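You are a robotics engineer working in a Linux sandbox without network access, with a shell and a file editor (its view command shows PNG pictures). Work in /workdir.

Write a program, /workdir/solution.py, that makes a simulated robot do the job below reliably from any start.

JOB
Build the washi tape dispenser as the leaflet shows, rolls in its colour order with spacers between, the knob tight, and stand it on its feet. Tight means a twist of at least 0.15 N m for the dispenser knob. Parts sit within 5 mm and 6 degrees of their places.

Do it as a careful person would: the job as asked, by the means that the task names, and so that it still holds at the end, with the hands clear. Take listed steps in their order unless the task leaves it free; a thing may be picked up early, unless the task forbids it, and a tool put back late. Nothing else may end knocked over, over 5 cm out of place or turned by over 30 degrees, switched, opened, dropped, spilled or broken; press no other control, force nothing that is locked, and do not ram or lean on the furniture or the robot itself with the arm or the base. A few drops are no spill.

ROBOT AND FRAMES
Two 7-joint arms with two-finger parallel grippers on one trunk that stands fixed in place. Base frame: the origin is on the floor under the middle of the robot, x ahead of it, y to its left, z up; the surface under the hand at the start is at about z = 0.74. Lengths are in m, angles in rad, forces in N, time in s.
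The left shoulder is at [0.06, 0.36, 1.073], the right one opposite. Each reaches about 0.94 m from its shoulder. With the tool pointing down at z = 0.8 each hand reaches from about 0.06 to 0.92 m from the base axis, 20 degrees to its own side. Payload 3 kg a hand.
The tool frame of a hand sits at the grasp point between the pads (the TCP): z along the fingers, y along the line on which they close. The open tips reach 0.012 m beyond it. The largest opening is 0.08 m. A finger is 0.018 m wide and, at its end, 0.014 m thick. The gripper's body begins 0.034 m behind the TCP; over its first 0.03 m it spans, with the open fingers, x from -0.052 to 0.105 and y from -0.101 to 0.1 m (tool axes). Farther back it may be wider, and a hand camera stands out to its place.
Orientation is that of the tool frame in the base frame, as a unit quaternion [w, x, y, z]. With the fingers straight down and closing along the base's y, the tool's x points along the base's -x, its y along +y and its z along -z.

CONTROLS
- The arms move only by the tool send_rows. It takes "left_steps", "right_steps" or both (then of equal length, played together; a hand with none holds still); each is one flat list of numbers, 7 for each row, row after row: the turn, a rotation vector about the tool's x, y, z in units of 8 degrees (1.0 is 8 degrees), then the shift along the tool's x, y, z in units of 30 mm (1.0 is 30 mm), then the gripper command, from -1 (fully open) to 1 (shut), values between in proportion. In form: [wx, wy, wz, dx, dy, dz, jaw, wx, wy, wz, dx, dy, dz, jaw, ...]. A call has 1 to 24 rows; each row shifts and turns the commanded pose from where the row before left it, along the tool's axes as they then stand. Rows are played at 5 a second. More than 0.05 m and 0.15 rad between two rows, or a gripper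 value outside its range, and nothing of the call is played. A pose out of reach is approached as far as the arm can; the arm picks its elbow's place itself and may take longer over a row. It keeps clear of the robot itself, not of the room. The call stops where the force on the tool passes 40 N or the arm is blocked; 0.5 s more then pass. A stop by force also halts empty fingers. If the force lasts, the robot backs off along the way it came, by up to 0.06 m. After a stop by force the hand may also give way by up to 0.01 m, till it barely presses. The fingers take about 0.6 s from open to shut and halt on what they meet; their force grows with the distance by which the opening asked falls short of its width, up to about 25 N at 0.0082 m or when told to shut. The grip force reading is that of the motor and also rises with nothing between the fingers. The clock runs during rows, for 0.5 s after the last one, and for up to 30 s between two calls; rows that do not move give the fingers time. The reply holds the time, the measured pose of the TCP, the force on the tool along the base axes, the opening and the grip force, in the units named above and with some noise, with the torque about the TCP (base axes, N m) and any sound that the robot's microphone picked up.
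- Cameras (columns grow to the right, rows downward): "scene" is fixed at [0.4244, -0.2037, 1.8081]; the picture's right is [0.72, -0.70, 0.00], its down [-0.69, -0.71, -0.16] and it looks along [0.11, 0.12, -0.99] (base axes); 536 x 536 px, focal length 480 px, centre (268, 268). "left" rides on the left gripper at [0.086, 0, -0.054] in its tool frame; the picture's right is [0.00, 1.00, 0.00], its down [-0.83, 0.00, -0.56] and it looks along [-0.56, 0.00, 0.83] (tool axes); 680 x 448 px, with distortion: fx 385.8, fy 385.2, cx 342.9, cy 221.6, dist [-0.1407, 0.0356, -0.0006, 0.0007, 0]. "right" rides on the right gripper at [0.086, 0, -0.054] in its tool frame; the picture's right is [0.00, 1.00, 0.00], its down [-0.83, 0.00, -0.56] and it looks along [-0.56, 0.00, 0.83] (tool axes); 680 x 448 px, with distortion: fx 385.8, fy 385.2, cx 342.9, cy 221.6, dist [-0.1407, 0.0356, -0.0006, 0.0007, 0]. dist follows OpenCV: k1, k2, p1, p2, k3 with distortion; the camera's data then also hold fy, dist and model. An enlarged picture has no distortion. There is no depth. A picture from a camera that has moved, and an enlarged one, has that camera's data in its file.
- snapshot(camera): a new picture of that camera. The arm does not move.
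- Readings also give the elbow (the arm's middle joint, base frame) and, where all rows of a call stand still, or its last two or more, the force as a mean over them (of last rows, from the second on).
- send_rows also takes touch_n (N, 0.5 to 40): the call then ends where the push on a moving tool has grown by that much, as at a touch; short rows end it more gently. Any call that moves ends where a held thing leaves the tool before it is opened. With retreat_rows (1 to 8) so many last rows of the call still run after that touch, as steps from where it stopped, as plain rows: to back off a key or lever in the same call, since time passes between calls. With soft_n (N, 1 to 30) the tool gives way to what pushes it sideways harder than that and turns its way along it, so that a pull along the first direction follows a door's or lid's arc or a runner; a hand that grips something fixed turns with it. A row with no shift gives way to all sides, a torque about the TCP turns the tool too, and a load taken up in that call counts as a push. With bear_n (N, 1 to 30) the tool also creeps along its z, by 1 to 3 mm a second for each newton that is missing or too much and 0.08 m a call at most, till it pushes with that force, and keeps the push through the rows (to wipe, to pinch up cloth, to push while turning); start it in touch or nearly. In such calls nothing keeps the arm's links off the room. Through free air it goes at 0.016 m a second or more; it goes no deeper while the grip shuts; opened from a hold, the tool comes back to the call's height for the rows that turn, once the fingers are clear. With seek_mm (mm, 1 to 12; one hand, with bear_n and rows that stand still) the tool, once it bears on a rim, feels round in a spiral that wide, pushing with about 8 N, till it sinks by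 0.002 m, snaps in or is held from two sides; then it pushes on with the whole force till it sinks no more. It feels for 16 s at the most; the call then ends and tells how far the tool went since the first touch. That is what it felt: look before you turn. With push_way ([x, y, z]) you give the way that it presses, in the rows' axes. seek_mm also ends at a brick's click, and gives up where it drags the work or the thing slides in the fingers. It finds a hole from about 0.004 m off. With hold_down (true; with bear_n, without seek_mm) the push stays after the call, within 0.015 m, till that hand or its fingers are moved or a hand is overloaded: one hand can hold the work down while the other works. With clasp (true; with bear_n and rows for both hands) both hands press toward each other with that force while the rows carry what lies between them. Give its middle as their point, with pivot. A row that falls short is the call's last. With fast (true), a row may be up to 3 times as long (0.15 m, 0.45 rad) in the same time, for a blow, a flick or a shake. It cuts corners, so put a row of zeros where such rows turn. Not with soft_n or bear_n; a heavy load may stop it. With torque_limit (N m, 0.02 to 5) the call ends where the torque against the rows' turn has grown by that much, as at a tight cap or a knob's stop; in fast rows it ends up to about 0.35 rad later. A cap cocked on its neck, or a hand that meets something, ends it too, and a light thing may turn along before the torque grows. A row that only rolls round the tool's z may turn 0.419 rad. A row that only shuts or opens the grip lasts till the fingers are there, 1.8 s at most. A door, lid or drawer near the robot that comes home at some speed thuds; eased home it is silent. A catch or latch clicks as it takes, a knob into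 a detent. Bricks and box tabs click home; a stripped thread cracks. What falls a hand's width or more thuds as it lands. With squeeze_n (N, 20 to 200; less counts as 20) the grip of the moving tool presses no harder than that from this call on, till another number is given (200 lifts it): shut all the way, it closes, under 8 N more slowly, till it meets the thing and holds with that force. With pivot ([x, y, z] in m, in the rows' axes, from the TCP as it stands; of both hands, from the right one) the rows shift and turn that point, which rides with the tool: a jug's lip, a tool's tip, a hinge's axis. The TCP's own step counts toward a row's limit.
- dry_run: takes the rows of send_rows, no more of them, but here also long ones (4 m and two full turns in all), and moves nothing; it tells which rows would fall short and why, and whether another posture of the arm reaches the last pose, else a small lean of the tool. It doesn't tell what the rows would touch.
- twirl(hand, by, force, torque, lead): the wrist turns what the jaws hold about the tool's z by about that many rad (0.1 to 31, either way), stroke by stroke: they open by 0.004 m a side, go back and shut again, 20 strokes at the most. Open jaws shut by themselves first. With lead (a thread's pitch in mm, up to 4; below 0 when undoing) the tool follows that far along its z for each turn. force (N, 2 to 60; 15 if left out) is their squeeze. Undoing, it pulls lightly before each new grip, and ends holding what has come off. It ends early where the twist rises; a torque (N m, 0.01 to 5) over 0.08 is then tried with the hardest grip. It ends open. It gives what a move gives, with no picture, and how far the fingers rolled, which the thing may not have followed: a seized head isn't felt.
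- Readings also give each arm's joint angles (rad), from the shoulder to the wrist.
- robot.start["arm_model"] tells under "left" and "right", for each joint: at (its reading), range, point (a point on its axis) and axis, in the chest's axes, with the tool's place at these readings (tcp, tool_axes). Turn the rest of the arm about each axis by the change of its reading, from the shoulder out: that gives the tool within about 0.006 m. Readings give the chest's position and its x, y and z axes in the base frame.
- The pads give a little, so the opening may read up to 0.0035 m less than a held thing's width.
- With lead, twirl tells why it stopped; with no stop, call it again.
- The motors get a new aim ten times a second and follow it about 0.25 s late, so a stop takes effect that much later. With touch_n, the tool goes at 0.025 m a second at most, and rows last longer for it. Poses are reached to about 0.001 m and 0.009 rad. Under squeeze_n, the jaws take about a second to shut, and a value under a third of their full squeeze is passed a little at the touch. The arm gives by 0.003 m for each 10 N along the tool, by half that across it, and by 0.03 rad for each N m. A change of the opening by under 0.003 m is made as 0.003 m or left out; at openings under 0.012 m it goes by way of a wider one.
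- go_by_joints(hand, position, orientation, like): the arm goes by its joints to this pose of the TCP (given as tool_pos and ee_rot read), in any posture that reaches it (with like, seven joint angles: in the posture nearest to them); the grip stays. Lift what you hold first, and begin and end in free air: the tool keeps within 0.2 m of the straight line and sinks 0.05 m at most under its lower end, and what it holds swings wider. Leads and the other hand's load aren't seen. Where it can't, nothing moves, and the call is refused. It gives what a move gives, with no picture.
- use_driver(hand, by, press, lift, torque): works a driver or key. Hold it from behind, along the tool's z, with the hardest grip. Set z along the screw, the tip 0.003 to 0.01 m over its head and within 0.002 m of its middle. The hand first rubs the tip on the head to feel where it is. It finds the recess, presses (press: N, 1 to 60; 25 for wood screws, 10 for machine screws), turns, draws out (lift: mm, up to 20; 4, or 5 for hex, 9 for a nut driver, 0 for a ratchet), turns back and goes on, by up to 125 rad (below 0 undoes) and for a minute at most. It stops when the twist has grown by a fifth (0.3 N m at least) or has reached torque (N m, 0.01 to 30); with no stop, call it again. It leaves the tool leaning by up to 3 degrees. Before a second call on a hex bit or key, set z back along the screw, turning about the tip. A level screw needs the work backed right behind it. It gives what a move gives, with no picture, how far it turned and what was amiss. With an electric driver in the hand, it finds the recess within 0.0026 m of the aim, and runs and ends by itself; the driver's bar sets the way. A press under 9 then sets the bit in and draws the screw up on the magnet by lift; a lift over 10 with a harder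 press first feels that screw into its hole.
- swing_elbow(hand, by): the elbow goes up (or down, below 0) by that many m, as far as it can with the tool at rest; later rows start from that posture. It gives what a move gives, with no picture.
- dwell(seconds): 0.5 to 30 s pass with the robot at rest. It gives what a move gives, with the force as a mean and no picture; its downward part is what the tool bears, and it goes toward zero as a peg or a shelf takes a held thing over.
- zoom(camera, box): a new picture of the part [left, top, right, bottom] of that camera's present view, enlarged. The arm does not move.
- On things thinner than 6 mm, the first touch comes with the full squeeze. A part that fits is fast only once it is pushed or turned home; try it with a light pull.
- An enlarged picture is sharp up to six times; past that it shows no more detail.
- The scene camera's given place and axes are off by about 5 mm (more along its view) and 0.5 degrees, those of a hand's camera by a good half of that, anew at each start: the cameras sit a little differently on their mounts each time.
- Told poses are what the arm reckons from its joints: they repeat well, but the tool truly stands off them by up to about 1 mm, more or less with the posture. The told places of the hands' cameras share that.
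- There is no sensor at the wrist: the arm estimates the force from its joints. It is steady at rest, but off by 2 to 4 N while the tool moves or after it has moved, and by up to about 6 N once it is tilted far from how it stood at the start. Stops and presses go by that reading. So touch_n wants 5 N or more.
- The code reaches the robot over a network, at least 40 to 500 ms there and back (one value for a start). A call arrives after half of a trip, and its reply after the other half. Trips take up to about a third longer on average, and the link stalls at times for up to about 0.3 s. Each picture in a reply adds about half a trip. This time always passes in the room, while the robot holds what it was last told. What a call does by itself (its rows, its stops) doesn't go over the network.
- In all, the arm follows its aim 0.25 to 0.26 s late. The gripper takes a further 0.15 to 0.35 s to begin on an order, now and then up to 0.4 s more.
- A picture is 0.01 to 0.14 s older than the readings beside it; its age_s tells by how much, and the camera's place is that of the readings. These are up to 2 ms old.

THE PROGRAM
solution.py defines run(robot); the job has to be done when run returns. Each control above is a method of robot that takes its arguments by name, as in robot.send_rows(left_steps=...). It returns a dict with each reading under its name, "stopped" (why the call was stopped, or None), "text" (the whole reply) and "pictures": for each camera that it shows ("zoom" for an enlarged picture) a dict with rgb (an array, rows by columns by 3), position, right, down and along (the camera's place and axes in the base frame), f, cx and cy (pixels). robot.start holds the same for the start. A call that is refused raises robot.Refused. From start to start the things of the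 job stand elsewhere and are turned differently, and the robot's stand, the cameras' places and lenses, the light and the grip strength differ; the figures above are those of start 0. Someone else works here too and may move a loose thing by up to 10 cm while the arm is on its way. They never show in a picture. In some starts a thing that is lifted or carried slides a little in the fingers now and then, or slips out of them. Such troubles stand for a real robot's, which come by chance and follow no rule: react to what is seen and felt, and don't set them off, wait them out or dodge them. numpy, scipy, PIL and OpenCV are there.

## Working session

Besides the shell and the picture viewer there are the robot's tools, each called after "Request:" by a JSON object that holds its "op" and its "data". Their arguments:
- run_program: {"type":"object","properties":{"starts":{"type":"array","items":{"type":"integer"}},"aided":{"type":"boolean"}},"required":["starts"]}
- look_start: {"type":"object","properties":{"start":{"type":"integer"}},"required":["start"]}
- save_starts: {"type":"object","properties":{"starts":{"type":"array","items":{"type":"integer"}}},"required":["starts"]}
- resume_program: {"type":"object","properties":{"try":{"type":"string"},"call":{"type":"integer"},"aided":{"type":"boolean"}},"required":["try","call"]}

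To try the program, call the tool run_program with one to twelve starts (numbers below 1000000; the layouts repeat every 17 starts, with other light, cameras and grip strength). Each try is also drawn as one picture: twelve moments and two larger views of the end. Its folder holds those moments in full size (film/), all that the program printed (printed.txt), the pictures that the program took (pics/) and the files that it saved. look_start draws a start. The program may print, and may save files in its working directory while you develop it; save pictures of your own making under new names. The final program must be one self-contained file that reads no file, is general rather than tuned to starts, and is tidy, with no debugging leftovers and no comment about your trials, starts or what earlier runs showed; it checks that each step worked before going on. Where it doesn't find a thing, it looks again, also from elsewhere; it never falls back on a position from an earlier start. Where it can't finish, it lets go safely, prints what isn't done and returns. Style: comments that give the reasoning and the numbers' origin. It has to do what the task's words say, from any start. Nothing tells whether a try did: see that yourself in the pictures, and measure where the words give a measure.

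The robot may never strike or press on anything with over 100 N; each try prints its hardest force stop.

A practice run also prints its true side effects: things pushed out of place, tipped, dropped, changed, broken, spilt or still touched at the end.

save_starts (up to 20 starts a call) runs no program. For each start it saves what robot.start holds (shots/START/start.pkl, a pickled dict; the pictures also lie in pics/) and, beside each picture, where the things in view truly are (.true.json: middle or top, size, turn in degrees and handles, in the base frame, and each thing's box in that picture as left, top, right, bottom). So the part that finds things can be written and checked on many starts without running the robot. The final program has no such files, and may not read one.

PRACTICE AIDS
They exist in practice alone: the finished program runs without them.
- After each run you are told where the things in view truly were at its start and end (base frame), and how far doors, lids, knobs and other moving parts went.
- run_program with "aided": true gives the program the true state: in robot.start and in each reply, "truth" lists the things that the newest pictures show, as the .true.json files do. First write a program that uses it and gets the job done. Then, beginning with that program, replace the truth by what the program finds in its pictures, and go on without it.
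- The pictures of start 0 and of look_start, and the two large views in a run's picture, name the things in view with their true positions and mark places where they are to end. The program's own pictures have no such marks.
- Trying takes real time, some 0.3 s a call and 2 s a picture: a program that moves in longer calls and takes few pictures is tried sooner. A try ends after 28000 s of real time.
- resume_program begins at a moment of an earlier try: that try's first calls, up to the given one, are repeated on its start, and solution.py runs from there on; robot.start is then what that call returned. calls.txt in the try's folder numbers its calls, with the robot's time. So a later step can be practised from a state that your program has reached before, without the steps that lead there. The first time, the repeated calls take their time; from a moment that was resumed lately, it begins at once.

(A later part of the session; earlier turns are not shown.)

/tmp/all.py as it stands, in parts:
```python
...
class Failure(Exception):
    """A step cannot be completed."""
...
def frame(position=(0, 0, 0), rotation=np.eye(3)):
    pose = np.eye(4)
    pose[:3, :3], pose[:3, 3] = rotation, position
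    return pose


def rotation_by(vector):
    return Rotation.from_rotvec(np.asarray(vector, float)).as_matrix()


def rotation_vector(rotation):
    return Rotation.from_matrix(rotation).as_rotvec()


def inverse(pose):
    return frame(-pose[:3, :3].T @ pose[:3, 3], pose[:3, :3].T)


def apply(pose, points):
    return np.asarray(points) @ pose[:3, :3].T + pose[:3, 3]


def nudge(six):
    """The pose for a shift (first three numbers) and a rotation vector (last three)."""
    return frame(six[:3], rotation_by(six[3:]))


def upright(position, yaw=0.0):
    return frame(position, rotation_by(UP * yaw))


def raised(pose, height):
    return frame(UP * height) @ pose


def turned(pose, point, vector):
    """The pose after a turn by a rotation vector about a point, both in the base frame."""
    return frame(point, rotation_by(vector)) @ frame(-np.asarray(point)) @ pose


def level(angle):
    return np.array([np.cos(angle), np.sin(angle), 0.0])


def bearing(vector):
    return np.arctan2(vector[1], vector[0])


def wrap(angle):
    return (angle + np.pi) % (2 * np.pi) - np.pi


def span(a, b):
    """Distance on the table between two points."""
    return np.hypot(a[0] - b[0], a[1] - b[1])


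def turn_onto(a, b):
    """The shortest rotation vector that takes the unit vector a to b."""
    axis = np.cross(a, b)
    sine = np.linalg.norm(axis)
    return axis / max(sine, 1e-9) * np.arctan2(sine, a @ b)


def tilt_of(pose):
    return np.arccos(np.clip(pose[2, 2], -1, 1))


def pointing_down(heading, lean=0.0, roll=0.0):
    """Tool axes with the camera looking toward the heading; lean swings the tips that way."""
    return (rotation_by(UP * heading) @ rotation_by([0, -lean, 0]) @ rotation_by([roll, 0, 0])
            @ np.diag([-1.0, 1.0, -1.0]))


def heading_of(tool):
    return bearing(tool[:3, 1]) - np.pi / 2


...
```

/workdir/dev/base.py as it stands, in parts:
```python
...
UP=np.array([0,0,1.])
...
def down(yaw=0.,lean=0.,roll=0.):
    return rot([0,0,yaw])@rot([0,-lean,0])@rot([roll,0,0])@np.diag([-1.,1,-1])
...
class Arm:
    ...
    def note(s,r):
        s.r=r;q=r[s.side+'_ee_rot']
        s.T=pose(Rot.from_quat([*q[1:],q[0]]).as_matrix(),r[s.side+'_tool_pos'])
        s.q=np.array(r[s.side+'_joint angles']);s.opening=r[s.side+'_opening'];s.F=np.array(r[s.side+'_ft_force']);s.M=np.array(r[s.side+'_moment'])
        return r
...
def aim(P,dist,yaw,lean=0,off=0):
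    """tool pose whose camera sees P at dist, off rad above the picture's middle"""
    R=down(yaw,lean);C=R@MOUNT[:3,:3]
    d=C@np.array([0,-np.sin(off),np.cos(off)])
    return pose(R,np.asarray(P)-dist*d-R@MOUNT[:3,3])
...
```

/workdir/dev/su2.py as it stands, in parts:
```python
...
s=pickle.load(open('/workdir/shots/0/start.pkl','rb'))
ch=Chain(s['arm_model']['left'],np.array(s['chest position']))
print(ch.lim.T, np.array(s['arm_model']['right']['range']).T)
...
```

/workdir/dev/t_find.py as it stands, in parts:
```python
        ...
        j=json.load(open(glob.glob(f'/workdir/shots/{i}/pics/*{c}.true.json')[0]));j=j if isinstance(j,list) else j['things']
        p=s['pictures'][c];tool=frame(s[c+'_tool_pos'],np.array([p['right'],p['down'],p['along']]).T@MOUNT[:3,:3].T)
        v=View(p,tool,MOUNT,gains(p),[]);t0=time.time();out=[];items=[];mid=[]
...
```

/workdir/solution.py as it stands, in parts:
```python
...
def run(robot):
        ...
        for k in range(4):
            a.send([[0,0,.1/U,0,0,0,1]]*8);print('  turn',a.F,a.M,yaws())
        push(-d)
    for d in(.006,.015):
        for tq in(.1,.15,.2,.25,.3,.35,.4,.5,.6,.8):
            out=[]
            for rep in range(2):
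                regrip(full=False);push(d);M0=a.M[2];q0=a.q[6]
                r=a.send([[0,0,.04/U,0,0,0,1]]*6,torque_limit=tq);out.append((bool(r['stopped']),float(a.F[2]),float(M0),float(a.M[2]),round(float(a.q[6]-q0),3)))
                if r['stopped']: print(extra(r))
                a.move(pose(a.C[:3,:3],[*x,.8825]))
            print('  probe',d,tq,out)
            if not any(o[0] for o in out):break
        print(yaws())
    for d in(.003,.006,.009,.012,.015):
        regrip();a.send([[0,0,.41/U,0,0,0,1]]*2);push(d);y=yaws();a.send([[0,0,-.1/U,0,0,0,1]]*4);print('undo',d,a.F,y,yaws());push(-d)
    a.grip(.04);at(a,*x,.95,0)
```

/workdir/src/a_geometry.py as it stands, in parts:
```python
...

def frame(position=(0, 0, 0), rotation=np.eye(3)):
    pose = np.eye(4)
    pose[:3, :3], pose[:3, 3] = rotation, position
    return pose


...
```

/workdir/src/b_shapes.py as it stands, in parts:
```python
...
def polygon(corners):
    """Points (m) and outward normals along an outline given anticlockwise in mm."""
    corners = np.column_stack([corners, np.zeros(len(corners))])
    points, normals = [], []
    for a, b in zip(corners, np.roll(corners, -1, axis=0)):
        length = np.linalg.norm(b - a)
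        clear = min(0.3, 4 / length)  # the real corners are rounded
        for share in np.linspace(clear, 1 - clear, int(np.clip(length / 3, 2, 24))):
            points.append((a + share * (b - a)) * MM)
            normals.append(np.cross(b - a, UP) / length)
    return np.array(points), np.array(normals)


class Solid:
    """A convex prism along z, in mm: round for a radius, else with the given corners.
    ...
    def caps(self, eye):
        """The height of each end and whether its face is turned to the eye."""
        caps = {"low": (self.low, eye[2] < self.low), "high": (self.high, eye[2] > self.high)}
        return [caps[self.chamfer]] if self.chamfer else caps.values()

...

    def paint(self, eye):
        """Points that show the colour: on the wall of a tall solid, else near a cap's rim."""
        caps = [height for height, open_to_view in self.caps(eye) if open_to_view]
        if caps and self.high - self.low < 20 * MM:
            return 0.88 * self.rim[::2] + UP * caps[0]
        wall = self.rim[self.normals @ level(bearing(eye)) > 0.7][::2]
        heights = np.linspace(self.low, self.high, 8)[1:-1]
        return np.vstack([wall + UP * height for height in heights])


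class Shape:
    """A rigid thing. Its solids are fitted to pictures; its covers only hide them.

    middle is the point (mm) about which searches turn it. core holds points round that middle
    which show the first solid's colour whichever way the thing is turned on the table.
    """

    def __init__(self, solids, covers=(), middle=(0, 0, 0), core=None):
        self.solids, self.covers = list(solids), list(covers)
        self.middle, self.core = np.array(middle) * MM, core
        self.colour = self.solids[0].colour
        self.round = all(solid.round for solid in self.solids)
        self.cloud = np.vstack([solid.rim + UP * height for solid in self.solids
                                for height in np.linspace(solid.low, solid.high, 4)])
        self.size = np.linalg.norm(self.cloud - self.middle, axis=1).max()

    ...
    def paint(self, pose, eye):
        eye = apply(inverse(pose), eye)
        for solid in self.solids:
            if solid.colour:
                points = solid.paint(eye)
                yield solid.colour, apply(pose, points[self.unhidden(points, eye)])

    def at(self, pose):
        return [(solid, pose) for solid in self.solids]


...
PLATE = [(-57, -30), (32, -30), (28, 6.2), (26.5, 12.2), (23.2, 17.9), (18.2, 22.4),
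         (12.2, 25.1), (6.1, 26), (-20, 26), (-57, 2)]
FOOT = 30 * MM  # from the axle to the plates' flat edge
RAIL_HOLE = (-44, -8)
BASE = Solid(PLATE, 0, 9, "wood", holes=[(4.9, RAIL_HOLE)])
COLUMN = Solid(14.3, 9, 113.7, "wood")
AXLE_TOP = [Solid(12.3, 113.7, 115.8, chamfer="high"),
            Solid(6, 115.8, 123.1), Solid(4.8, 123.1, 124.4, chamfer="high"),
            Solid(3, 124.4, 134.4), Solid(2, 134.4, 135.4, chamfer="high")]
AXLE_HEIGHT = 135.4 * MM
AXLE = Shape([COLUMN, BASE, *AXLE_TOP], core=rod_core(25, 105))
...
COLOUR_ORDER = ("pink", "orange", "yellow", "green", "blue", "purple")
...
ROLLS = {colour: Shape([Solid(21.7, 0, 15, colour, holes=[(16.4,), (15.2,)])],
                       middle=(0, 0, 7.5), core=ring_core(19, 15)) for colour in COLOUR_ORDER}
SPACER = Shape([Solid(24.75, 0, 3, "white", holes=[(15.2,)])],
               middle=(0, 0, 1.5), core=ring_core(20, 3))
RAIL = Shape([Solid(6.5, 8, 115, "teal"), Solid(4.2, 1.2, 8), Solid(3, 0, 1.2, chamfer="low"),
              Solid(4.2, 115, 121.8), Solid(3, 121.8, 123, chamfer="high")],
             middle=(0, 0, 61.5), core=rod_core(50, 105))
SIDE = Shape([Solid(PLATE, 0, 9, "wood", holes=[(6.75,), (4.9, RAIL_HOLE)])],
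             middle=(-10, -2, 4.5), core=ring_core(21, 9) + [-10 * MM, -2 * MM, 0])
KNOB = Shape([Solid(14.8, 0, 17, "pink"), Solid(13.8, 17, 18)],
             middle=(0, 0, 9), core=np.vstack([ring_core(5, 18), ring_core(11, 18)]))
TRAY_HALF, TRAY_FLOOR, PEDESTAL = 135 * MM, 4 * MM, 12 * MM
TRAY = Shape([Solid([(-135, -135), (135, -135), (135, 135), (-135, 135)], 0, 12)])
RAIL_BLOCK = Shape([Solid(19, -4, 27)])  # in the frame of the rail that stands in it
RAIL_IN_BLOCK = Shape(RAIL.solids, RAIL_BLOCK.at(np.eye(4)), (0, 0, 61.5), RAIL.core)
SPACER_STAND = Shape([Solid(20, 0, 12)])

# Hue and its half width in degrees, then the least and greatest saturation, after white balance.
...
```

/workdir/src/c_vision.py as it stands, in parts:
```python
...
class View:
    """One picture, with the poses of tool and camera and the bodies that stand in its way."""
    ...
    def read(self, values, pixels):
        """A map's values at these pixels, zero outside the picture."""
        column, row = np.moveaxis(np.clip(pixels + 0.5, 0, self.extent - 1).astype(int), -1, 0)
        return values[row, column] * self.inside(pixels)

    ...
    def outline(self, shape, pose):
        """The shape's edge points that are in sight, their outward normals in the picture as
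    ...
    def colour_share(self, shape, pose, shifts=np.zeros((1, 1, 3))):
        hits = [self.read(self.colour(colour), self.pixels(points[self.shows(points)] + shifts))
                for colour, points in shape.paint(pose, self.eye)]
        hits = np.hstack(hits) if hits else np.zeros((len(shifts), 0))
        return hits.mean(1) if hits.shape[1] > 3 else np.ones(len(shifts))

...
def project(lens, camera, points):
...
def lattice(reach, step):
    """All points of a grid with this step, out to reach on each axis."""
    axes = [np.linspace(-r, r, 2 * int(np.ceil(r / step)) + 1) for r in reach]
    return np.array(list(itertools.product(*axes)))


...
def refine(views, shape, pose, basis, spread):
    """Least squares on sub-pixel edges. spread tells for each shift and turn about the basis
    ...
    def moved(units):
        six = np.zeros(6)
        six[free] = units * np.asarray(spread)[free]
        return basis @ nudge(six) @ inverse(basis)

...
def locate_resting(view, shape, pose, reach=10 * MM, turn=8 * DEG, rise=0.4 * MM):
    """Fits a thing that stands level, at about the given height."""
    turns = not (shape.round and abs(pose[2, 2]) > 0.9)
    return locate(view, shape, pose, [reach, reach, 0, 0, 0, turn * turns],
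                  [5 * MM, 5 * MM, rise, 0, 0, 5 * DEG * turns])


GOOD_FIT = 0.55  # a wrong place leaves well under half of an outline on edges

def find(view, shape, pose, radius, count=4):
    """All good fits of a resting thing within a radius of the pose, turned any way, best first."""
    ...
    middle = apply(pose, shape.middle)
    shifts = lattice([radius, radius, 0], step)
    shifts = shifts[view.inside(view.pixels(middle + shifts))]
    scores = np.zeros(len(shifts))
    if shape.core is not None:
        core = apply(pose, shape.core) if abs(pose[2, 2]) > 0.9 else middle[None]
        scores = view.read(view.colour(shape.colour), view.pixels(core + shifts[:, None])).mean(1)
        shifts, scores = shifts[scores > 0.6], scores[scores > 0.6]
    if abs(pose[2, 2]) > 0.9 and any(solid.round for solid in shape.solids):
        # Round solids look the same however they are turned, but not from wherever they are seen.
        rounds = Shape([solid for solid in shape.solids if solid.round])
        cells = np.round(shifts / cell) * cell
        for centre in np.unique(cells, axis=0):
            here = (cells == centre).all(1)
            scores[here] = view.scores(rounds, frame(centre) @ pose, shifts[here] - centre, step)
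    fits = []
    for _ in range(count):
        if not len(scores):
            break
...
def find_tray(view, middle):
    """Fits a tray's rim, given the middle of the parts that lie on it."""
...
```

View /workdir/view/b.png

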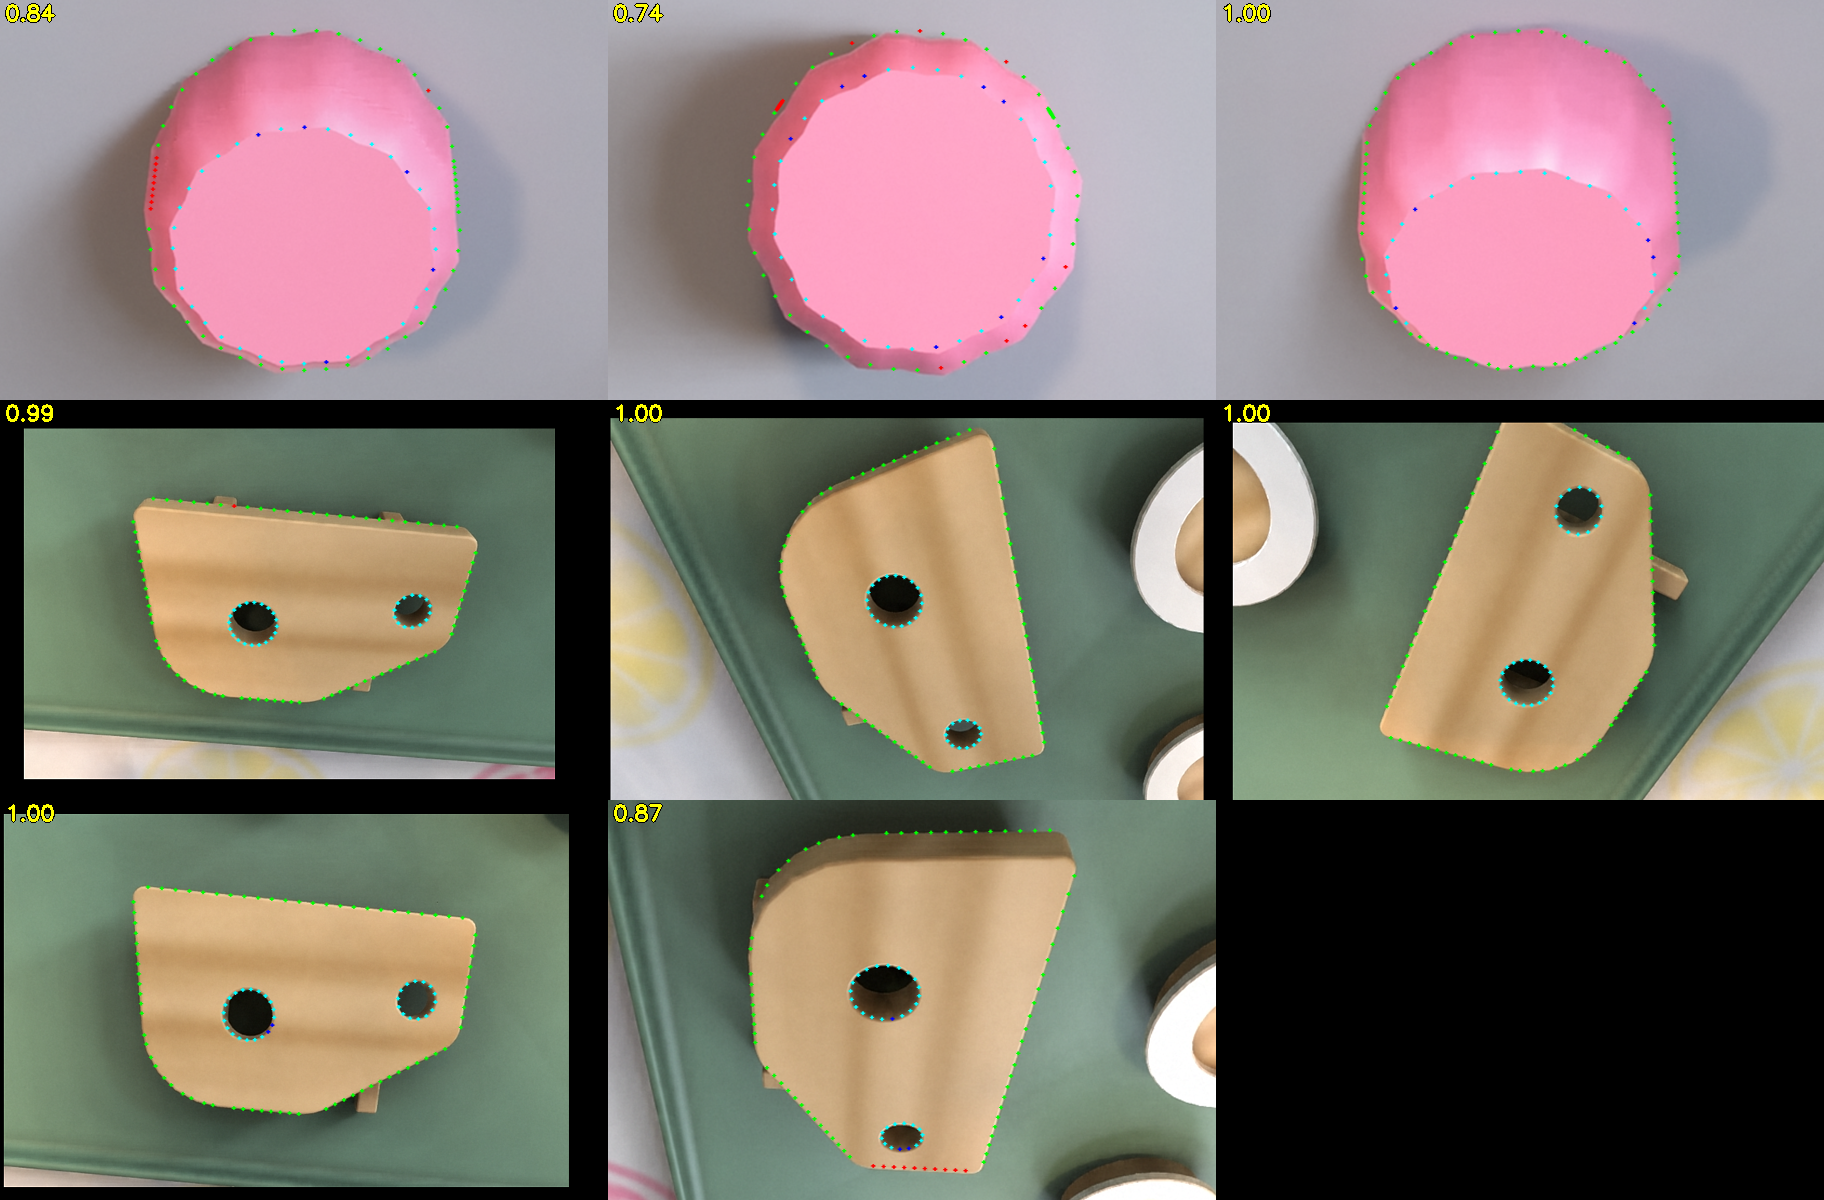

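```bash
cd /workdir/src && python - <<'EOF'
s=open('b_shapes.py').read()
a=s.index('    def paint(self, eye):');b=s.index('class Shape:')
s=s[:a]+'''    def paint(self, eye):
        """Points that show the colour: near the rim of an open end and on the facing wall."""
        wall = self.rim[self.normals @ level(bearing(eye)) > 0.7][::2]
        count = int(np.clip((self.high - self.low) / (7 * MM), 0, 8))
        points = [wall + UP * height for height in np.linspace(self.low, self.high, count + 2)[1:-1]]
        points += [0.88 * self.rim[::2] + UP * height for height, seen in self.caps(eye) if seen]
        return np.vstack(points + [wall[:0]])


'''+s[b:]
s=s.replace('''BASE = Solid(PLATE, 0, 9, "wood", holes=[(4.9, RAIL_HOLE)])''','''BASE = Solid(PLATE, 0.4, 8.6, "wood", holes=[(5, RAIL_HOLE)])  # 9 thick, with eased edges''')
s=s.replace('''Solid(PLATE, 0, 9, "wood", holes=[(6.75,), (4.9, RAIL_HOLE)])''','''Solid(PLATE, 0.4, 8.6, "wood", holes=[(6.75,), (5, RAIL_HOLE)])''')
s=s.replace('''Shape([Solid(14.8, 0, 17, "pink"), Solid(13.8, 17, 18)],''','''Shape([Solid(14.55, 1.7, 15.5, "pink"), Solid(12.2, 15.5, 18.3, "pink", chamfer="high")],''')
s=s.replace('''    which show the first solid's colour whichever way the thing is turned on the table.
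    """

    def __init__(self, solids, covers=(), middle=(0, 0, 0), core=None):''','''    which show the first solid's colour whichever way the thing is turned on the table.
    """

    def __init__(self, solids, covers=(), middle=(0, 0, 0), core=None, rough=()):''')
s=s.replace('''        self.round = all(solid.round for solid in self.solids)
''','''        self.round = all(solid.round for solid in self.solids)
        self.rough = list(rough) + [solid for solid in self.solids if solid.round]
''')
s=s.replace('''    def at(self, pose):
''','''    def behind(self, covers):
        return Shape(self.solids, self.covers + covers, self.middle / MM, self.core)

    def at(self, pose):
''')
s=s.replace("RAIL_IN_BLOCK = Shape(RAIL.solids, RAIL_BLOCK.at(np.eye(4)), (0, 0, 61.5), RAIL.core)","RAIL_IN_BLOCK = RAIL.behind(RAIL_BLOCK.at(np.eye(4)))")
open('b_shapes.py','w').write(s)
s=open('c_vision.py').read()
s=s.replace('''    if abs(pose[2, 2]) > 0.9 and any(solid.round for solid in shape.solids):''','''    if abs(pose[2, 2]) > 0.9 and shape.rough:''')
s=s.replace("rounds = Shape([solid for solid in shape.solids if solid.round])","rounds = Shape(shape.rough)")
s=s.replace("GOOD_FIT = 0.55","GOOD_FIT = 0.5")
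open('c_vision.py','w').write(s)
EOF
cat > d_arm.py <<'EOF'
# -------------------------------------------------------------------------------------- arms

ROW_TURN, ROW_SHIFT, FULL_OPENING = 8 * DEG, 0.03, 0.08  # units of send_rows
FINGERTIP = 12 * MM  # beyond the grasp point
CLEAR = TABLE + 0.19  # grasp point in transit: a held roll passes 40 mm over the axle's stud
TOUCH = 10.0  # N; the force estimate is off by up to 6 N


def picture_axes(picture):
    return np.array([picture["right"], picture["down"], picture["along"]]).T


class Arm:
    """One arm with its gripper and camera. tool is the measured pose, aim the commanded one."""

    def __init__(self, robot, side):
        self.robot, self.side = robot, side
        self.outward = 1 if side == "left" else -1
        model = robot.start["arm_model"][side]
        self.shoulder = np.add(robot.start["chest position"], model["point"][0])
        self.wrist_range = model["range"][6]
        self.rise = 0.0  # added to told heights, so that the table lies at TABLE
        self.note(robot.start)
        self.aim, self.gap = self.tool.copy(), FULL_OPENING
        self.lens = robot.start["pictures"][side]
        self.told_mount = inverse(self.tool) @ frame(self.lens["position"], picture_axes(self.lens))
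        self.mount = self.told_mount
        # The near-white tablecloth fills the brighter part of the picture above the fingers.
        pixels = self.lens["rgb"][:300].reshape(-1, 3).astype(float)
        brightness = pixels.sum(1)
        self.gains = 200 / np.median(pixels[brightness >= np.percentile(brightness, 70)], axis=0)
        self.part, self.held = None, None  # what the fingers hold, and its pose in the tool frame

    def note(self, reply):
        w, x, y, z = reply[self.side + "_ee_rot"]
        self.tool = frame(reply[self.side + "_tool_pos"] + UP * self.rise,
                          Rotation.from_quat([x, y, z, w]).as_matrix())
        self.opening = reply[self.side + "_opening"]
        self.push = reply[self.side + "_ft_force"][2]
        self.wrist = reply[self.side + "_joint angles"][6]

    # Reach

    def azimuth(self, point):
        return bearing(point - self.shoulder)

    def spare_reach(self, tool):
        """By how much the wrist stays within the stretched arm (lengths from arm_model)."""
        flange = tool[:3, 3] - 0.207 * tool[:3, 2] - self.shoulder
        along = flange @ tool[:3, 2]
        return 0.719 - np.hypot(along, np.linalg.norm(flange - along * tool[:3, 2]) - 0.088)

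    def twist(self, tool):
        """Heading against the line from the shoulder, in the wrist's range of -209 to 119 deg
        (mirrored on the right) if it can be had."""
        twist = wrap(heading_of(tool) - self.azimuth(tool[:3, 3])) * self.outward
        return wrap(twist + 45 * DEG) - 45 * DEG

    def can_take(self, tool):
        return self.spare_reach(tool) > 4 * MM and -195 * DEG < self.twist(tool) < 116 * DEG

    def leaning(self, point, heading):
        """The tool pointing down at a point, leaning outward no more than the reach demands."""
        outward = level(self.azimuth(point))
        for lean in np.arange(0, 26) * DEG:
            tool = frame(point, rotation_by(np.cross(outward, UP) * lean) @ pointing_down(heading))
            if self.spare_reach(tool) > 14 * MM:
                break
        return tool

    def looking_at(self, point, distance, heading, roll=0.0):
        """The tool pose that puts a point in the middle of the picture."""
        axes = pointing_down(heading, roll=roll)
        return frame(point - axes @ apply(self.mount, [0, 0, distance]), axes)

    # Motion

    def rows(self, start, goal, step, turn=0.13):
        vector = rotation_vector(start[:3, :3].T @ goal[:3, :3])
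        shift = goal[:3, 3] - start[:3, 3]
        count = int(np.ceil(max(np.linalg.norm(shift) / step, np.linalg.norm(vector) / turn, 1)))
        return [np.r_[shift @ start[:3, :3] @ rotation_by(vector * i / count), vector] / count
                for i in range(count)]

    def play(self, rows, **options):
        """Plays rows of shifts (m) and turns (rad). Returns why they stopped, or None."""
        jaw = 1 - 2 * self.gap / FULL_OPENING
        for first in range(0, len(rows), 24):
            batch = rows[first:first + 24]
            steps = [float(value) for row in batch
                     for value in (*row[3:] / ROW_TURN, *row[:3] / ROW_SHIFT, jaw)]
            reply = self.robot.send_rows(**{self.side + "_steps": steps}, **options)
            self.note(reply)
            if reply["stopped"]:
                self.aim = self.tool.copy()
                return reply["stopped"]
            for row in batch:
                self.aim = self.aim @ nudge(row)
        return None

    def move(self, *poses, step=0.035, **options):
        """Goes through the poses in straight lines. Returns whether nothing stopped it."""
        rows = []
        for start, goal in zip((self.aim, *poses), poses):
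            # The arm lags by a row, so it would cut a corner without a pause.
            rows += [np.zeros(6)] * bool(rows) + self.rows(start, goal, step)
        return self.play(rows, **options) is None

    def travel(self, goal, height=CLEAR):
        """Up to a clear height, across and down to the goal."""
        start, end = (raised(pose, max(0, height - pose[2, 3])) for pose in (self.aim, goal))
        way = [start] if self.aim[2, 3] < height - 5 * MM else []
        if abs(self.twist(end) - self.twist(start)) > 150 * DEG:
            # The short way round might lead through the wrist's stop.
            middle = (start[:3, 3] + end[:3, 3]) / 2
            twist = (self.twist(end) + self.twist(start)) / 2 * self.outward
            way.append(self.leaning(middle, self.azimuth(middle) + twist))
        return self.move(*way, end, *([goal] if goal[2, 3] < height else []))

    def feel(self, goal, step=4 * MM):
        """Moves slowly and stops at a touch. Returns whether the goal was reached."""
        return self.move(goal, step=step, touch_n=TOUCH)

    def correct(self, goal, point):
        """Takes out the arm's lag of up to 1 mm at a point (base frame) that rides with the tool."""
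        for _ in range(3):
            error = goal @ inverse(self.tool)
            if span(apply(error, point), point) < 0.35 * MM:
                break
            self.move(frame(apply(error, point) - point) @ self.aim)

    def open(self, gap):
        self.gap, self.part = min(gap, FULL_OPENING), None
        self.play([np.zeros(6)])

    def close(self, width, force=20):
        """Shuts the fingers. Returns whether they met something of about this width."""
        self.gap = 0.0
        self.play([np.zeros(6)], squeeze_n=force)
        return self.grips(width)

    def grips(self, width):
        return -4 * MM < self.opening - width < 2.5 * MM  # the pads give by up to 3.5 mm

    # Camera

    def fingers(self):
        """Both fingers as bodies in the tool frame: blocks that widen toward the hand."""
        half = self.opening / 2 / MM
        finger = Solid([(half, -34), (half + 60, -34), (half + 15, 12), (half, 12)], -12, 12)
        return [(finger, frame(rotation=np.array([[0, 0, side], [side, 0, 0], [0, 1, 0]])))
                for side in (1, -1)]

    def view(self, picture):
        # The camera's told axes have more digits than the tool's quaternion.
        tool = frame(self.tool[:3, 3], picture_axes(picture) @ self.told_mount[:3, :3].T)
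        blockers = [(solid, tool @ pose) for solid, pose in self.fingers()]
        return View(picture, tool, self.mount, self.gains, blockers)

    def look(self, points=None, margin=15 * MM):
        """A picture, enlarged on the given points if that gains detail."""
        if points is not None:
            camera = self.tool @ self.mount
            pixels = project(self.lens, camera, points)
            extent = np.array(self.lens["rgb"].shape[1::-1])
            border = margin * self.lens["f"] / np.linalg.norm(points.mean(0) - camera[:3, 3])
            low, high = np.clip([pixels.min(0) - border, pixels.max(0) + border], 0, extent)
            size = max(*(high - low) / extent, 0.25) * extent
            if size[0] < 0.9 * extent[0]:
                corner = np.clip((low + high - size) / 2, 0, extent - size)
                box = [int(value) for value in (*corner, *corner + size)]
                return self.view(self.robot.zoom(camera=self.side, box=box)["pictures"]["zoom"])
        return self.view(self.robot.snapshot(camera=self.side)["pictures"][self.side])

    def calibrate(self, sightings, middles):
        """Finds the camera's true mount and the table's height from rings seen from several
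        sides. Each sighting holds a ring's index, the tool's pose and the ring's middle in the
        camera's frame. middles are the rings' rough places, at their known heights."""
        def residuals(values):
            mount = self.told_mount @ nudge(values[:6] * MM)
            shifts = np.column_stack([values[7:].reshape(-1, 2), np.full(len(middles), values[6])])
            errors = []
            for index, tool, seen in sightings:
                expected = apply(inverse(tool @ mount), middles[index] + shifts[index] * MM)
                # Only the direction of a sighting is exact, to about 0.2 mm.
                errors += list((expected - seen * expected[2] / seen[2])[:2] / (0.2 * MM))
            # The mount is off by about 3 mm and 5 mrad, the table by little.
            return np.r_[errors, values[:7] / [3, 3, 3, 5, 5, 5, 3]]

        values = np.zeros(7 + 2 * len(middles))
        for loss in ("soft_l1", "cauchy"):
            values = least_squares(residuals, values, loss=loss, f_scale=2.0).x
        self.mount = self.told_mount @ nudge(values[:6] * MM)
        self.rise -= values[6] * MM
        self.tool, self.aim = (raised(pose, -values[6] * MM) for pose in (self.tool, self.aim))
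        return np.median(abs(residuals(values)[:-7])) * 0.2 * MM


EOF
cat > e_job.py <<'EOF'
# --------------------------------------------------------------------------------------- job

class Retry(Exception):
    """One attempt at a step has come to nothing; things have to be looked at anew."""


class Part:
    """A loose part. seat (in the axle's frame), grip and width are in mm."""

    def __init__(self, name, shape, seat, grip, width, tray, perch):
        self.name, self.shape, self.seat = name, shape, frame(np.array(seat) * MM)
        self.grip, self.width = np.array(grip) * MM, width * MM
        self.tray, self.perch = tray, perch  # whose tray it starts on, how high over the table
        self.pose = None  # where it was last seen lying
        self.lost_at = None

    @property
    def is_ring(self):
        return self.shape not in (RAIL, SIDE, KNOB)

    @property
    def resting_shape(self):
        return RAIL_IN_BLOCK if self.shape is RAIL else self.shape


def leaflet_steps():
    """The parts in the order in which they go on. Grip points keep the fingertips 1.5 to 3.5 mm
    above a part's underside, except on the thin spacers, which lie on pedestals."""
    parts = []
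    for index, colour in enumerate(COLOUR_ORDER):
        if index:
            parts.append(Part(f"spacer {index}", SPACER, (0, 0, 6 + 18 * index), (0, 0, 7.5), 49.5,
                              "right", PEDESTAL))
        parts.append(Part(f"{colour} roll", ROLLS[colour], (0, 0, 9 + 18 * index), (0, 0, 15.5),
                          43.4, "left", TRAY_FLOOR))
    return parts + [Part("rail", RAIL, (*RAIL_HOLE, 1), (0, 0, 108), 13, "left", 8 * MM),
                    Part("side", SIDE, (0, 0, 116), (-9, -2, 13.5), 56, "right", PEDESTAL),
                    Part("knob", KNOB, (0, 0, 131), (0, 0, 15), 30, "left", TRAY_FLOOR)]


def box_distance(points, low, high):
    return np.linalg.norm(np.maximum(np.maximum(low - points, points - high), 0), axis=1).min()


def clearances(tool, gap, obstacles):
    """Least distances from the obstacle points to the open fingers and to the gripper's body."""
    points = apply(inverse(tool), obstacles) / MM
    points[:, 1] = abs(points[:, 1])
    half = gap / 2 / MM
    fingers = min(box_distance(points, [-11, half, -6], [11, half + 15, 12]),
                  box_distance(points, [-13, half, -34], [13, half + 35, -6]))
    return fingers * MM, box_distance(points, [-52, 0, -250], [105, 101, -34]) * MM


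class Job:
    def __init__(self, robot):
        self.left, self.right = Arm(robot, "left"), Arm(robot, "right")
        self.arms = (self.left, self.right)
        self.parts, self.fitted = leaflet_steps(), []
        self.trays = {}  # pose of each arm's tray
        self.stands = []  # pedestals and the rail's block: tray, shape, pose on the tray
        self.site = (self.left.tool[:3, 3] + self.right.tool[:3, 3]) / 2  # where to build
        self.axle = None  # the axle's pose as last seen
        self.knob_drop = 0.0  # how far the knob has been screwed down
        self.todo = ["set the axle between the trays", *(f"fit the {p.name}" for p in self.parts),
                     "tighten the knob", "stand the dispenser on its feet"]

    def build(self):
        self.survey()
        steps = [self.place_axle, *(lambda part=part: self.fit(part) for part in self.parts),
                 self.tighten, self.stand]
        for step in steps:
            for attempts_left in reversed(range(8)):
                try:
                    step()
                    break
                except Retry as trouble:
                    print(f"{self.todo[0]}: {trouble}")
                    self.let_go()
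                    if not attempts_left:
                        raise Failure(str(trouble)) from trouble
            del self.todo[0]

    # Sharing the table between the arms

    def park(self, arm):
        """Raises the arm over the outer half of its tray, out of the other one's way."""
        if (arm.tool[1, 3] - self.site[1]) * arm.outward < 0.33 or arm.tool[2, 3] < CLEAR - 0.01:
            place = np.array([self.site[0] - 0.03, self.site[1] + 0.35 * arm.outward, CLEAR + 0.02])
            arm.travel(arm.leaning(place, arm.azimuth(place)))

    def use(self, arm):
        self.park(self.right if arm is self.left else self.left)
        return arm

    def arm_for(self, point):
        """The arm on whose side of the site a point lies, unless only the other reaches it."""
        return self.use(min(self.arms, key=lambda arm: 0.1 * (self.site - point)[1] * arm.outward
                            + max(span(point, arm.shoulder), 0.76)))

    # What lies where

    def ground(self, point):
        """Height of the table or the tray's floor under a point."""
        inside = any(abs(apply(inverse(tray), point)[:2]).max() < TRAY_HALF
                     for tray in self.trays.values())
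        return TABLE + TRAY_FLOOR * inside

    def loose(self, but=None):
        return [part for part in self.parts
                if part is not but and part not in self.fitted and part.pose is not None]

    def obstacles(self, but):
        things = [(part.shape, part.pose) for part in self.loose(but)]
        things += [(shape, self.trays[tray] @ pose) for tray, shape, pose in self.stands]
        things += [(TRAY_RIM, tray) for tray in self.trays.values()]
        if self.axle is not None:
            things += [(AXLE, self.axle)] + [(p.shape, self.axle @ p.seat) for p in self.fitted]
        return np.vstack([apply(pose, shape.cloud) for shape, pose in things])

    def seated(self, but=None):
        """The bodies of the fitted parts, in the axle's frame."""
        return [body for part in self.fitted if part is not but for body in part.shape.at(part.seat)]

    def dispenser(self):
        """The axle's shape with what is on it. Rings have 0.9 mm of play, so they only serve to
        find it roughly; the side, once on, hides the base and stands in for it."""
        if not self.fitted:
            return AXLE
        rings = [Solid(solid.limits[0] / MM, pose[2, 3] / MM, (pose[2, 3] + solid.high) / MM,
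                       solid.colour) for part in self.fitted if part.is_ring
                 for solid, pose in part.shape.at(part.seat)]
        side = next((part for part in self.fitted if part.shape is SIDE), None)
        solids = AXLE.solids + [SEATED_SIDE] * bool(side)
        return Shape(solids, self.seated(but=side), rough=rings)

    def survey(self):
        """Finds both trays with their parts, and calibrates each camera on the rings there."""
        middles = [self.find_rings(arm) for arm in self.arms]
        self.site = np.mean(middles, axis=0)
        for arm, middle in zip(self.arms, middles):
            self.use(arm)
            self.survey_tray(arm, middle)
        self.site = self.choose_site()

    def own_parts(self, arm):
        return [part for part in self.parts if part.tray == arm.side]

    def spot_parts(self, view, parts, centre, radius):
        """Notes the poses of those parts that the view shows on their perches."""
        for shape in dict.fromkeys(part.resting_shape for part in parts):
            alike = [part for part in parts if part.resting_shape is shape]
            guess = upright([centre[0], centre[1], TABLE + alike[0].perch])
            fits = [pose for pose, _ in find(view, shape, guess, radius, 3 + len(alike))]
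            # Of like parts the one nearest to the site is taken first.
            for part, pose in zip(alike, sorted(fits[:len(alike)],
                                                key=lambda pose: span(pose[:3, 3], self.site))):
                part.pose = pose

    def find_rings(self, arm):
        """The middle of the rings on an arm's tray, from the start picture or from further ones."""
        rings = [part for part in self.own_parts(arm) if part.is_ring]
        view = arm.view(arm.lens)
        for x, y in ((0.68, 0.3), (0.55, 0.3), (0.8, 0.3), (0.68, 0.5), (0.68, 0.1), (None, None)):
            self.spot_parts(view, rings, apply(view.camera, [0, 0, 0.4]), 0.4)
            found = [ring.pose[:3, 3] for ring in rings if ring.pose is not None]
            if len(found) >= 2:
                return np.mean(found, axis=0)
            if x is None:
                raise Failure(f"the {arm.side} tray was not found")
            self.use(arm).travel(arm.looking_at(np.array([x, y * arm.outward, TABLE]), 0.45, 0))
            view = arm.look()

    def survey_tray(self, arm, middle):
        parts = self.own_parts(arm)
        for distance in (0.4, 0.46, 0.34):
            # Aimed beyond the rings, the view takes in the tray's far row as well.
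            arm.travel(arm.looking_at(middle + [0.05, 0, 0], distance, 0))
            view = arm.look()
            for part in parts:
                part.pose = None
            self.spot_parts(view, parts, middle, 0.2)
            found = [part for part in parts if part.pose is not None]
            if len(found) < 3:
                continue
            middle = np.mean([part.pose[:3, 3] for part in found], axis=0)
            tray, quality = find_tray(view, middle)
            if quality > 0.3:
                self.trays[arm.side] = tray
                if len(found) == len(parts):
                    break
        if arm.side not in self.trays:
            raise Failure(f"the {arm.side} tray was not found")
        self.calibrate(arm, [part for part in found if part.is_ring], view)
        for part in found:
            if part.shape in STANDS:
                place = upright([*part.pose[:2, 3], TABLE])
                self.stands.append((arm.side, STANDS[part.shape],
                                    inverse(self.trays[arm.side]) @ place))

    def calibrate(self, arm, rings, view):
        """Turning the hand shows the camera's offset across the tool, rolling it the offset along
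        the tool, and a near view tells its offset from its angle."""
        middles = np.array([apply(ring.pose, ring.shape.middle) for ring in rings])
        centre = middles.mean(0)
        azimuth = arm.azimuth(centre)
        poses = [arm.looking_at(centre, 0.3, azimuth + turn * DEG, roll * DEG)
                 for turn, roll in ((80, 0), (15, 22), (-15, -22), (-80, 0))]
        # The near view is taken over the nearest rings, well away from the upright rail.
        nearest = middles[middles[:, 0] < middles[:, 0].min() + 0.05].mean(0)
        poses.append(arm.looking_at(nearest + [0.025, 0, 0], 0.18, 0))
        sightings = []
        for pose in poses + [None]:
            for index, ring in enumerate(rings):
                fit, quality = locate_resting(view, ring.shape, ring.pose, 14 * MM, rise=3 * MM)
                if quality > GOOD_FIT and view.outline(ring.shape, fit)[2] > 0.95:
                    seen = apply(inverse(view.camera) @ fit, ring.shape.middle)
                    sightings.append((index, view.tool, seen))
            if pose is not None:
                arm.travel(pose)
                view = arm.look()
        if len(sightings) < 10 or arm.calibrate(sightings, middles) > 0.6 * MM:
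            raise Failure(f"the {arm.side} camera could not be calibrated")

    def tray_distance(self, points):
        return np.min([np.linalg.norm(np.maximum(abs(apply(inverse(tray), points)[..., :2])
                                                 - TRAY_HALF, 0), axis=-1)
                       for tray in self.trays.values()], axis=0)

    def front(self):
        """How near to the robot the table surely comes: the trays stand on it."""
        corners = lattice([TRAY_HALF, TRAY_HALF, 0], TRAY_HALF)
        return np.mean([apply(tray, corners)[:, 0].min() for tray in self.trays.values()])

    def choose_site(self):
        """A place between the trays that both hands reach upright, well back from the edge."""
        middle = np.mean([tray[:3, 3] for tray in self.trays.values()], axis=0)
        places = middle + lattice([0.1, 0.06, 0], 5 * MM)
        reach = np.max([np.linalg.norm((places - arm.shoulder)[:, :2], axis=1)
                        for arm in self.arms], axis=0)
        depth = places[:, 0] - self.front()
        # The base plate reaches 65 mm from the axle.
        cost = (np.maximum(reach, 0.72) + 0.2 * abs(depth - 0.14)
                + 0.2 * abs(places[:, 1] - middle[1])
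                + 5 * np.maximum(0.075 - depth, 0) + 5 * np.maximum(0.085 - self.tray_distance(places), 0))
        return places[cost.argmin()]

    # Looking again

    def lookouts(self, around):
        """Yields views from above: of a place, of its surroundings, then of the whole table."""
        near = around + np.array([(0, 0, 0), (-0.12, 0, 0), (0.12, 0, 0), (0, 0.2, 0), (0, -0.2, 0)])
        wide = self.site + [0.03, 0, 0] + lattice([0.15, 0.5, 0], 0.25)
        for spot in [*near, *sorted(wide, key=lambda spot: span(spot, around))]:
            spot = np.array([spot[0], spot[1], TABLE])
            arm = self.arm_for(spot)
            pose = arm.looking_at(spot, 0.34, arm.azimuth(spot))
            if arm.can_take(pose) and arm.travel(pose):
                yield arm.look(), spot

    def spot(self, view, part, centre, radius):
        """The part's pose in a view, on its perch or on the ground, or None."""
        taken = [other.pose[:3, 3] for other in self.loose(but=part) if other.shape is part.shape]
        taken += [] if self.axle is None else [self.axle[:3, 3]]
        fits = []
        for height in {part.perch, TRAY_FLOOR / 2}:
            guess = upright([centre[0], centre[1], TABLE + height])
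            fits += [fit for fit in find(view, part.resting_shape, guess, radius, 4 + len(taken))
                     if all(span(fit[0][:3, 3], place) > 0.03 for place in taken)]
        return max(fits, key=lambda fit: fit[1])[0] if fits else None

    def hunt(self, part):
        around = self.trays[part.tray][:3, 3] if part.lost_at is None else part.lost_at
        for view, spot in self.lookouts(around):
            part.pose = self.spot(view, part, spot, 0.22)
            if part.pose is not None:
                return
        raise Failure(f"the {part.name} was not found")

    def lose(self, part, place, why):
        part.pose, part.lost_at = None, place.copy()
        raise Retry(why)

    def see_axle(self, view, reach=8 * MM):
        """Measures the axle in a view, also if it has been moved. Returns whether it was seen."""
        shape = self.dispenser()
        pose, quality = locate_resting(view, shape, self.axle, reach, 25 * DEG)
        if quality < GOOD_FIT:
            return False
        self.axle = upright([*pose[:2, 3], TABLE], bearing(pose[:3, 0]))
        return True

    def hunt_axle(self):
        shape = self.dispenser()
        for view, spot in self.lookouts(self.site if self.axle is None else self.axle[:3, 3]):
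            fits = find(view, shape, upright(spot), 0.2)
            if fits:
                self.axle = upright([*fits[0][0][:2, 3], TABLE], bearing(fits[0][0][:3, 0]))
                return
        raise Failure("the axle was not found standing")

    def inspect_axle(self, arm, heading):
        """Measures the axle from close above; if it is not there, finds it and starts over."""
        over = self.axle[:3, 3] + UP * 0.2 + 0.01 * level(heading)
        arm.travel(arm.leaning(over, heading))
        if not self.see_axle(arm.look(), 14 * MM):
            self.hunt_axle()
            raise Retry("the axle has moved")

    # Picking up and putting down

    def grasp_pose(self, arm, part, heading, lift=0.0):
        tool = arm.leaning(apply(part.pose, part.grip) + UP * lift, heading)
        # On bare ground the fingertips stay 1 mm clear of it.
        corners = apply(tool, lattice([9 * MM, part.width / 2 + 0.02, 0], 1) + UP * FINGERTIP)
        return raised(tool, max(0, self.ground(tool[:3, 3]) + MM - corners[:, 2].min()))

    def plan_grasp(self, arm, part):
        """The heading, extra height and opening that leave the hand most room."""
        azimuth = arm.azimuth(part.pose[:3, 3])
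        if part.shape is SIDE:  # only its foot and the edge opposite are parallel
            headings = [(bearing(part.pose[:3, 0]), 0), (bearing(-part.pose[:3, 0]), 4 * MM)]
        else:
            headings = [(azimuth + turn, abs(turn) * MM) for turn in np.arange(-110, 111, 10) * DEG]
        obstacles, options = self.obstacles(but=part), []
        lifts = (0, 5 * MM) if part.shape.solids[0].high > 10 * MM else (0,)
        for (heading, cost), lift, play in itertools.product(headings, lifts, (16 * MM, 8 * MM)):
            tool = self.grasp_pose(arm, part, heading, lift)
            if arm.can_take(tool):
                fingers, body = clearances(tool, part.width + play, obstacles)
                room = 2 * min(fingers, 3 * MM) + 0.7 * min(body, 15 * MM) + 0.2 * play
                sideways = abs(tool[2, 1]) * 0.05  # one pad higher than the other
                options.append((room - cost - 0.5 * lift - sideways, heading, lift, part.width + play))
        if not options:
            raise Failure(f"the {part.name} is out of reach")
        return max(options)[1:]

    def fetch(self, part):
        """Picks the part up and returns the arm that holds it."""
        for _ in range(6):
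            if part.pose is None:
                self.hunt(part)
            arm = self.arm_for(part.pose[:3, 3])
            heading, lift, arm.gap = self.plan_grasp(arm, part)
            arm.travel(raised(self.grasp_pose(arm, part, heading, lift), 0.06))
            view, expected = arm.look(), part.pose
            part.pose, quality = locate_resting(view, part.resting_shape, expected, 12 * MM, rise=MM)
            if quality < GOOD_FIT:
                part.lost_at = expected[:3, 3]
                part.pose = self.spot(view, part, expected[:3, 3], 0.12)
            elif span(part.pose[:3, 3], expected[:3, 3]) < 12 * MM:
                break
        else:
            raise Retry("the part does not stay where it is seen")
        if part.shape is SIDE:
            heading += wrap(bearing(part.pose[:3, 0]) - bearing(expected[:3, 0]))
        grasp = self.grasp_pose(arm, part, heading, lift)
        top = apply(part.pose, part.shape.cloud)[:, 2].max()
        arm.move(raised(grasp, top + FINGERTIP + 6 * MM - grasp[2, 3]))
        if not arm.feel(grasp, 5 * MM):
            raise Retry("the fingers met something on the way down")
        if not arm.close(part.width):
            raise Retry("the fingers missed the part")
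        arm.part, arm.held = part, inverse(arm.tool) @ part.pose
        arm.held[1, 3] -= apply(arm.held, part.grip)[1]  # the fingers have centred it
        return arm

    def let_go(self):
        """Puts whatever is held back where it came from, opens the hands and raises them."""
        for arm in self.arms:
            if arm.part is not None and arm.part.pose is not None and arm.grips(arm.part.width):
                back = arm.part.pose @ inverse(arm.held)
                arm.travel(raised(back, 0.035), self.carrying_height(arm))
                arm.feel(back)
            if arm.gap == 0:
                arm.open(arm.opening + 0.014)
            if arm.aim[2, 3] < CLEAR:
                arm.move(raised(arm.aim, CLEAR - arm.aim[2, 3]))

    def carrying_height(self, arm):
        return max(CLEAR, TABLE + AXLE_HEIGHT + 0.02 + apply(arm.held, arm.part.shape.cloud)[:, 2].max())

    def check_held(self, arm):
        if not arm.grips(arm.part.width):
            part, arm.part = arm.part, None
            self.lose(part, arm.tool[:3, 3], "the part has slipped out of the fingers")

    def measure_held(self, arm, view=None):
        """Finds the part in the fingers. It can slide along the pads and swing between them."""
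        self.check_held(arm)
        part = arm.part
        view = view or arm.look(apply(arm.tool @ arm.held, part.shape.cloud))
        spin = 0 if part.shape.round else 1.5 * DEG
        spread = [2 * MM, 0.5 * MM, 1.5 * MM, 1.5 * DEG, 4 * DEG, spin]
        for slide, swing in ((4 * MM, 6 * DEG), (15 * MM, 35 * DEG)):
            pose, quality = locate(view, part.shape, view.tool @ arm.held,
                                   [slide, 0, slide, 2 * DEG, swing, 0], spread, view.tool)
            if quality > GOOD_FIT + 0.1:
                break
        if quality < GOOD_FIT:
            raise Retry("the part cannot be made out in the fingers")
        arm.held = inverse(view.tool) @ pose
        return view

    # Setting the axle between the trays

    def site_yaw(self):
        """Rail toward the robot: both hands can then look along the plate, and the left one can
        tip the dispenser sideways, where its wrist has most room."""
        return self.left.azimuth(self.site) + 25 * DEG

    def well_placed(self, turn=25 * DEG):
        return (span(self.axle[:3, 3], self.site) < 0.02
                and abs(wrap(bearing(self.axle[:3, 0]) - self.site_yaw())) < turn)

    def place_axle(self, tolerance=25 * DEG):
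        if self.axle is None:
            self.hunt_axle()
        if self.well_placed(tolerance):
            return
        place = self.axle[:3, 3]
        arm = self.use(min(self.arms, key=lambda arm: span(place, arm.shoulder)))
        if span(place, self.left.shoulder) < 0.78 and self.fitted:
            arm = self.use(self.left)
        turn = wrap(self.site_yaw() - bearing(self.axle[:3, 0]))
        # A leaning hand keeps its camera behind it; an upright one shares the turn out evenly.
        heading = arm.azimuth(place) - 0.5 * turn
        self.inspect_axle(arm, heading)
        place, turn = self.axle[:3, 3], wrap(self.site_yaw() - bearing(self.axle[:3, 0]))
        height, width = self.axle_grip()
        grasp = arm.leaning(place + UP * height, heading)
        arm.gap = width + 0.02
        arm.move(raised(grasp, AXLE_HEIGHT + 0.03 - height))
        if not arm.feel(grasp, 5 * MM) or not arm.close(width):
            raise Retry("the fingers missed the axle")
        # Carried just clear of the cloth and the trays' rims, it stays upright should it slip.
        way = np.linspace(place, self.site, 8)
        lift = 16 * MM if self.tray_distance(way).min() < 0.068 else 3 * MM
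        poses = [frame((self.site - place) * share) @ turned(grasp, place, UP * turn * share)
                 for share in np.linspace(0, 1, 2 + int(abs(turn) / (100 * DEG)))]
        carried = arm.move(*(raised(pose, lift) for pose in poses), step=0.015)
        if carried:
            arm.feel(poses[-1])
        self.axle = arm.tool @ inverse(grasp) @ self.axle
        self.axle = upright([*self.axle[:2, 3], TABLE], bearing(self.axle[:3, 0]))
        arm.open(width + 0.02)
        self.inspect_axle(arm, arm.azimuth(self.axle[:3, 3]))
        if not self.well_placed(tolerance):
            raise Retry("the axle is not yet in its place")

    def axle_grip(self):
        """Height and width of the best hold on the axle as far as it is built."""
        shapes = [part.shape for part in self.fitted]
        if KNOB in shapes:
            return 142.5 * MM + 6 * MM - self.knob_drop, 30 * MM
        if SIDE in shapes:
            return 139 * MM, 6 * MM  # the stud
        if len(shapes) > 8:
            return 129.5 * MM, 12 * MM  # the neck
        return 109 * MM, 28.6 * MM  # the column, with the stud 7 mm short of the palm

    # Fitting a part

    def fit(self, part):
        if part.lost_at is not None and span(part.lost_at, self.axle[:3, 3]) < 0.08:
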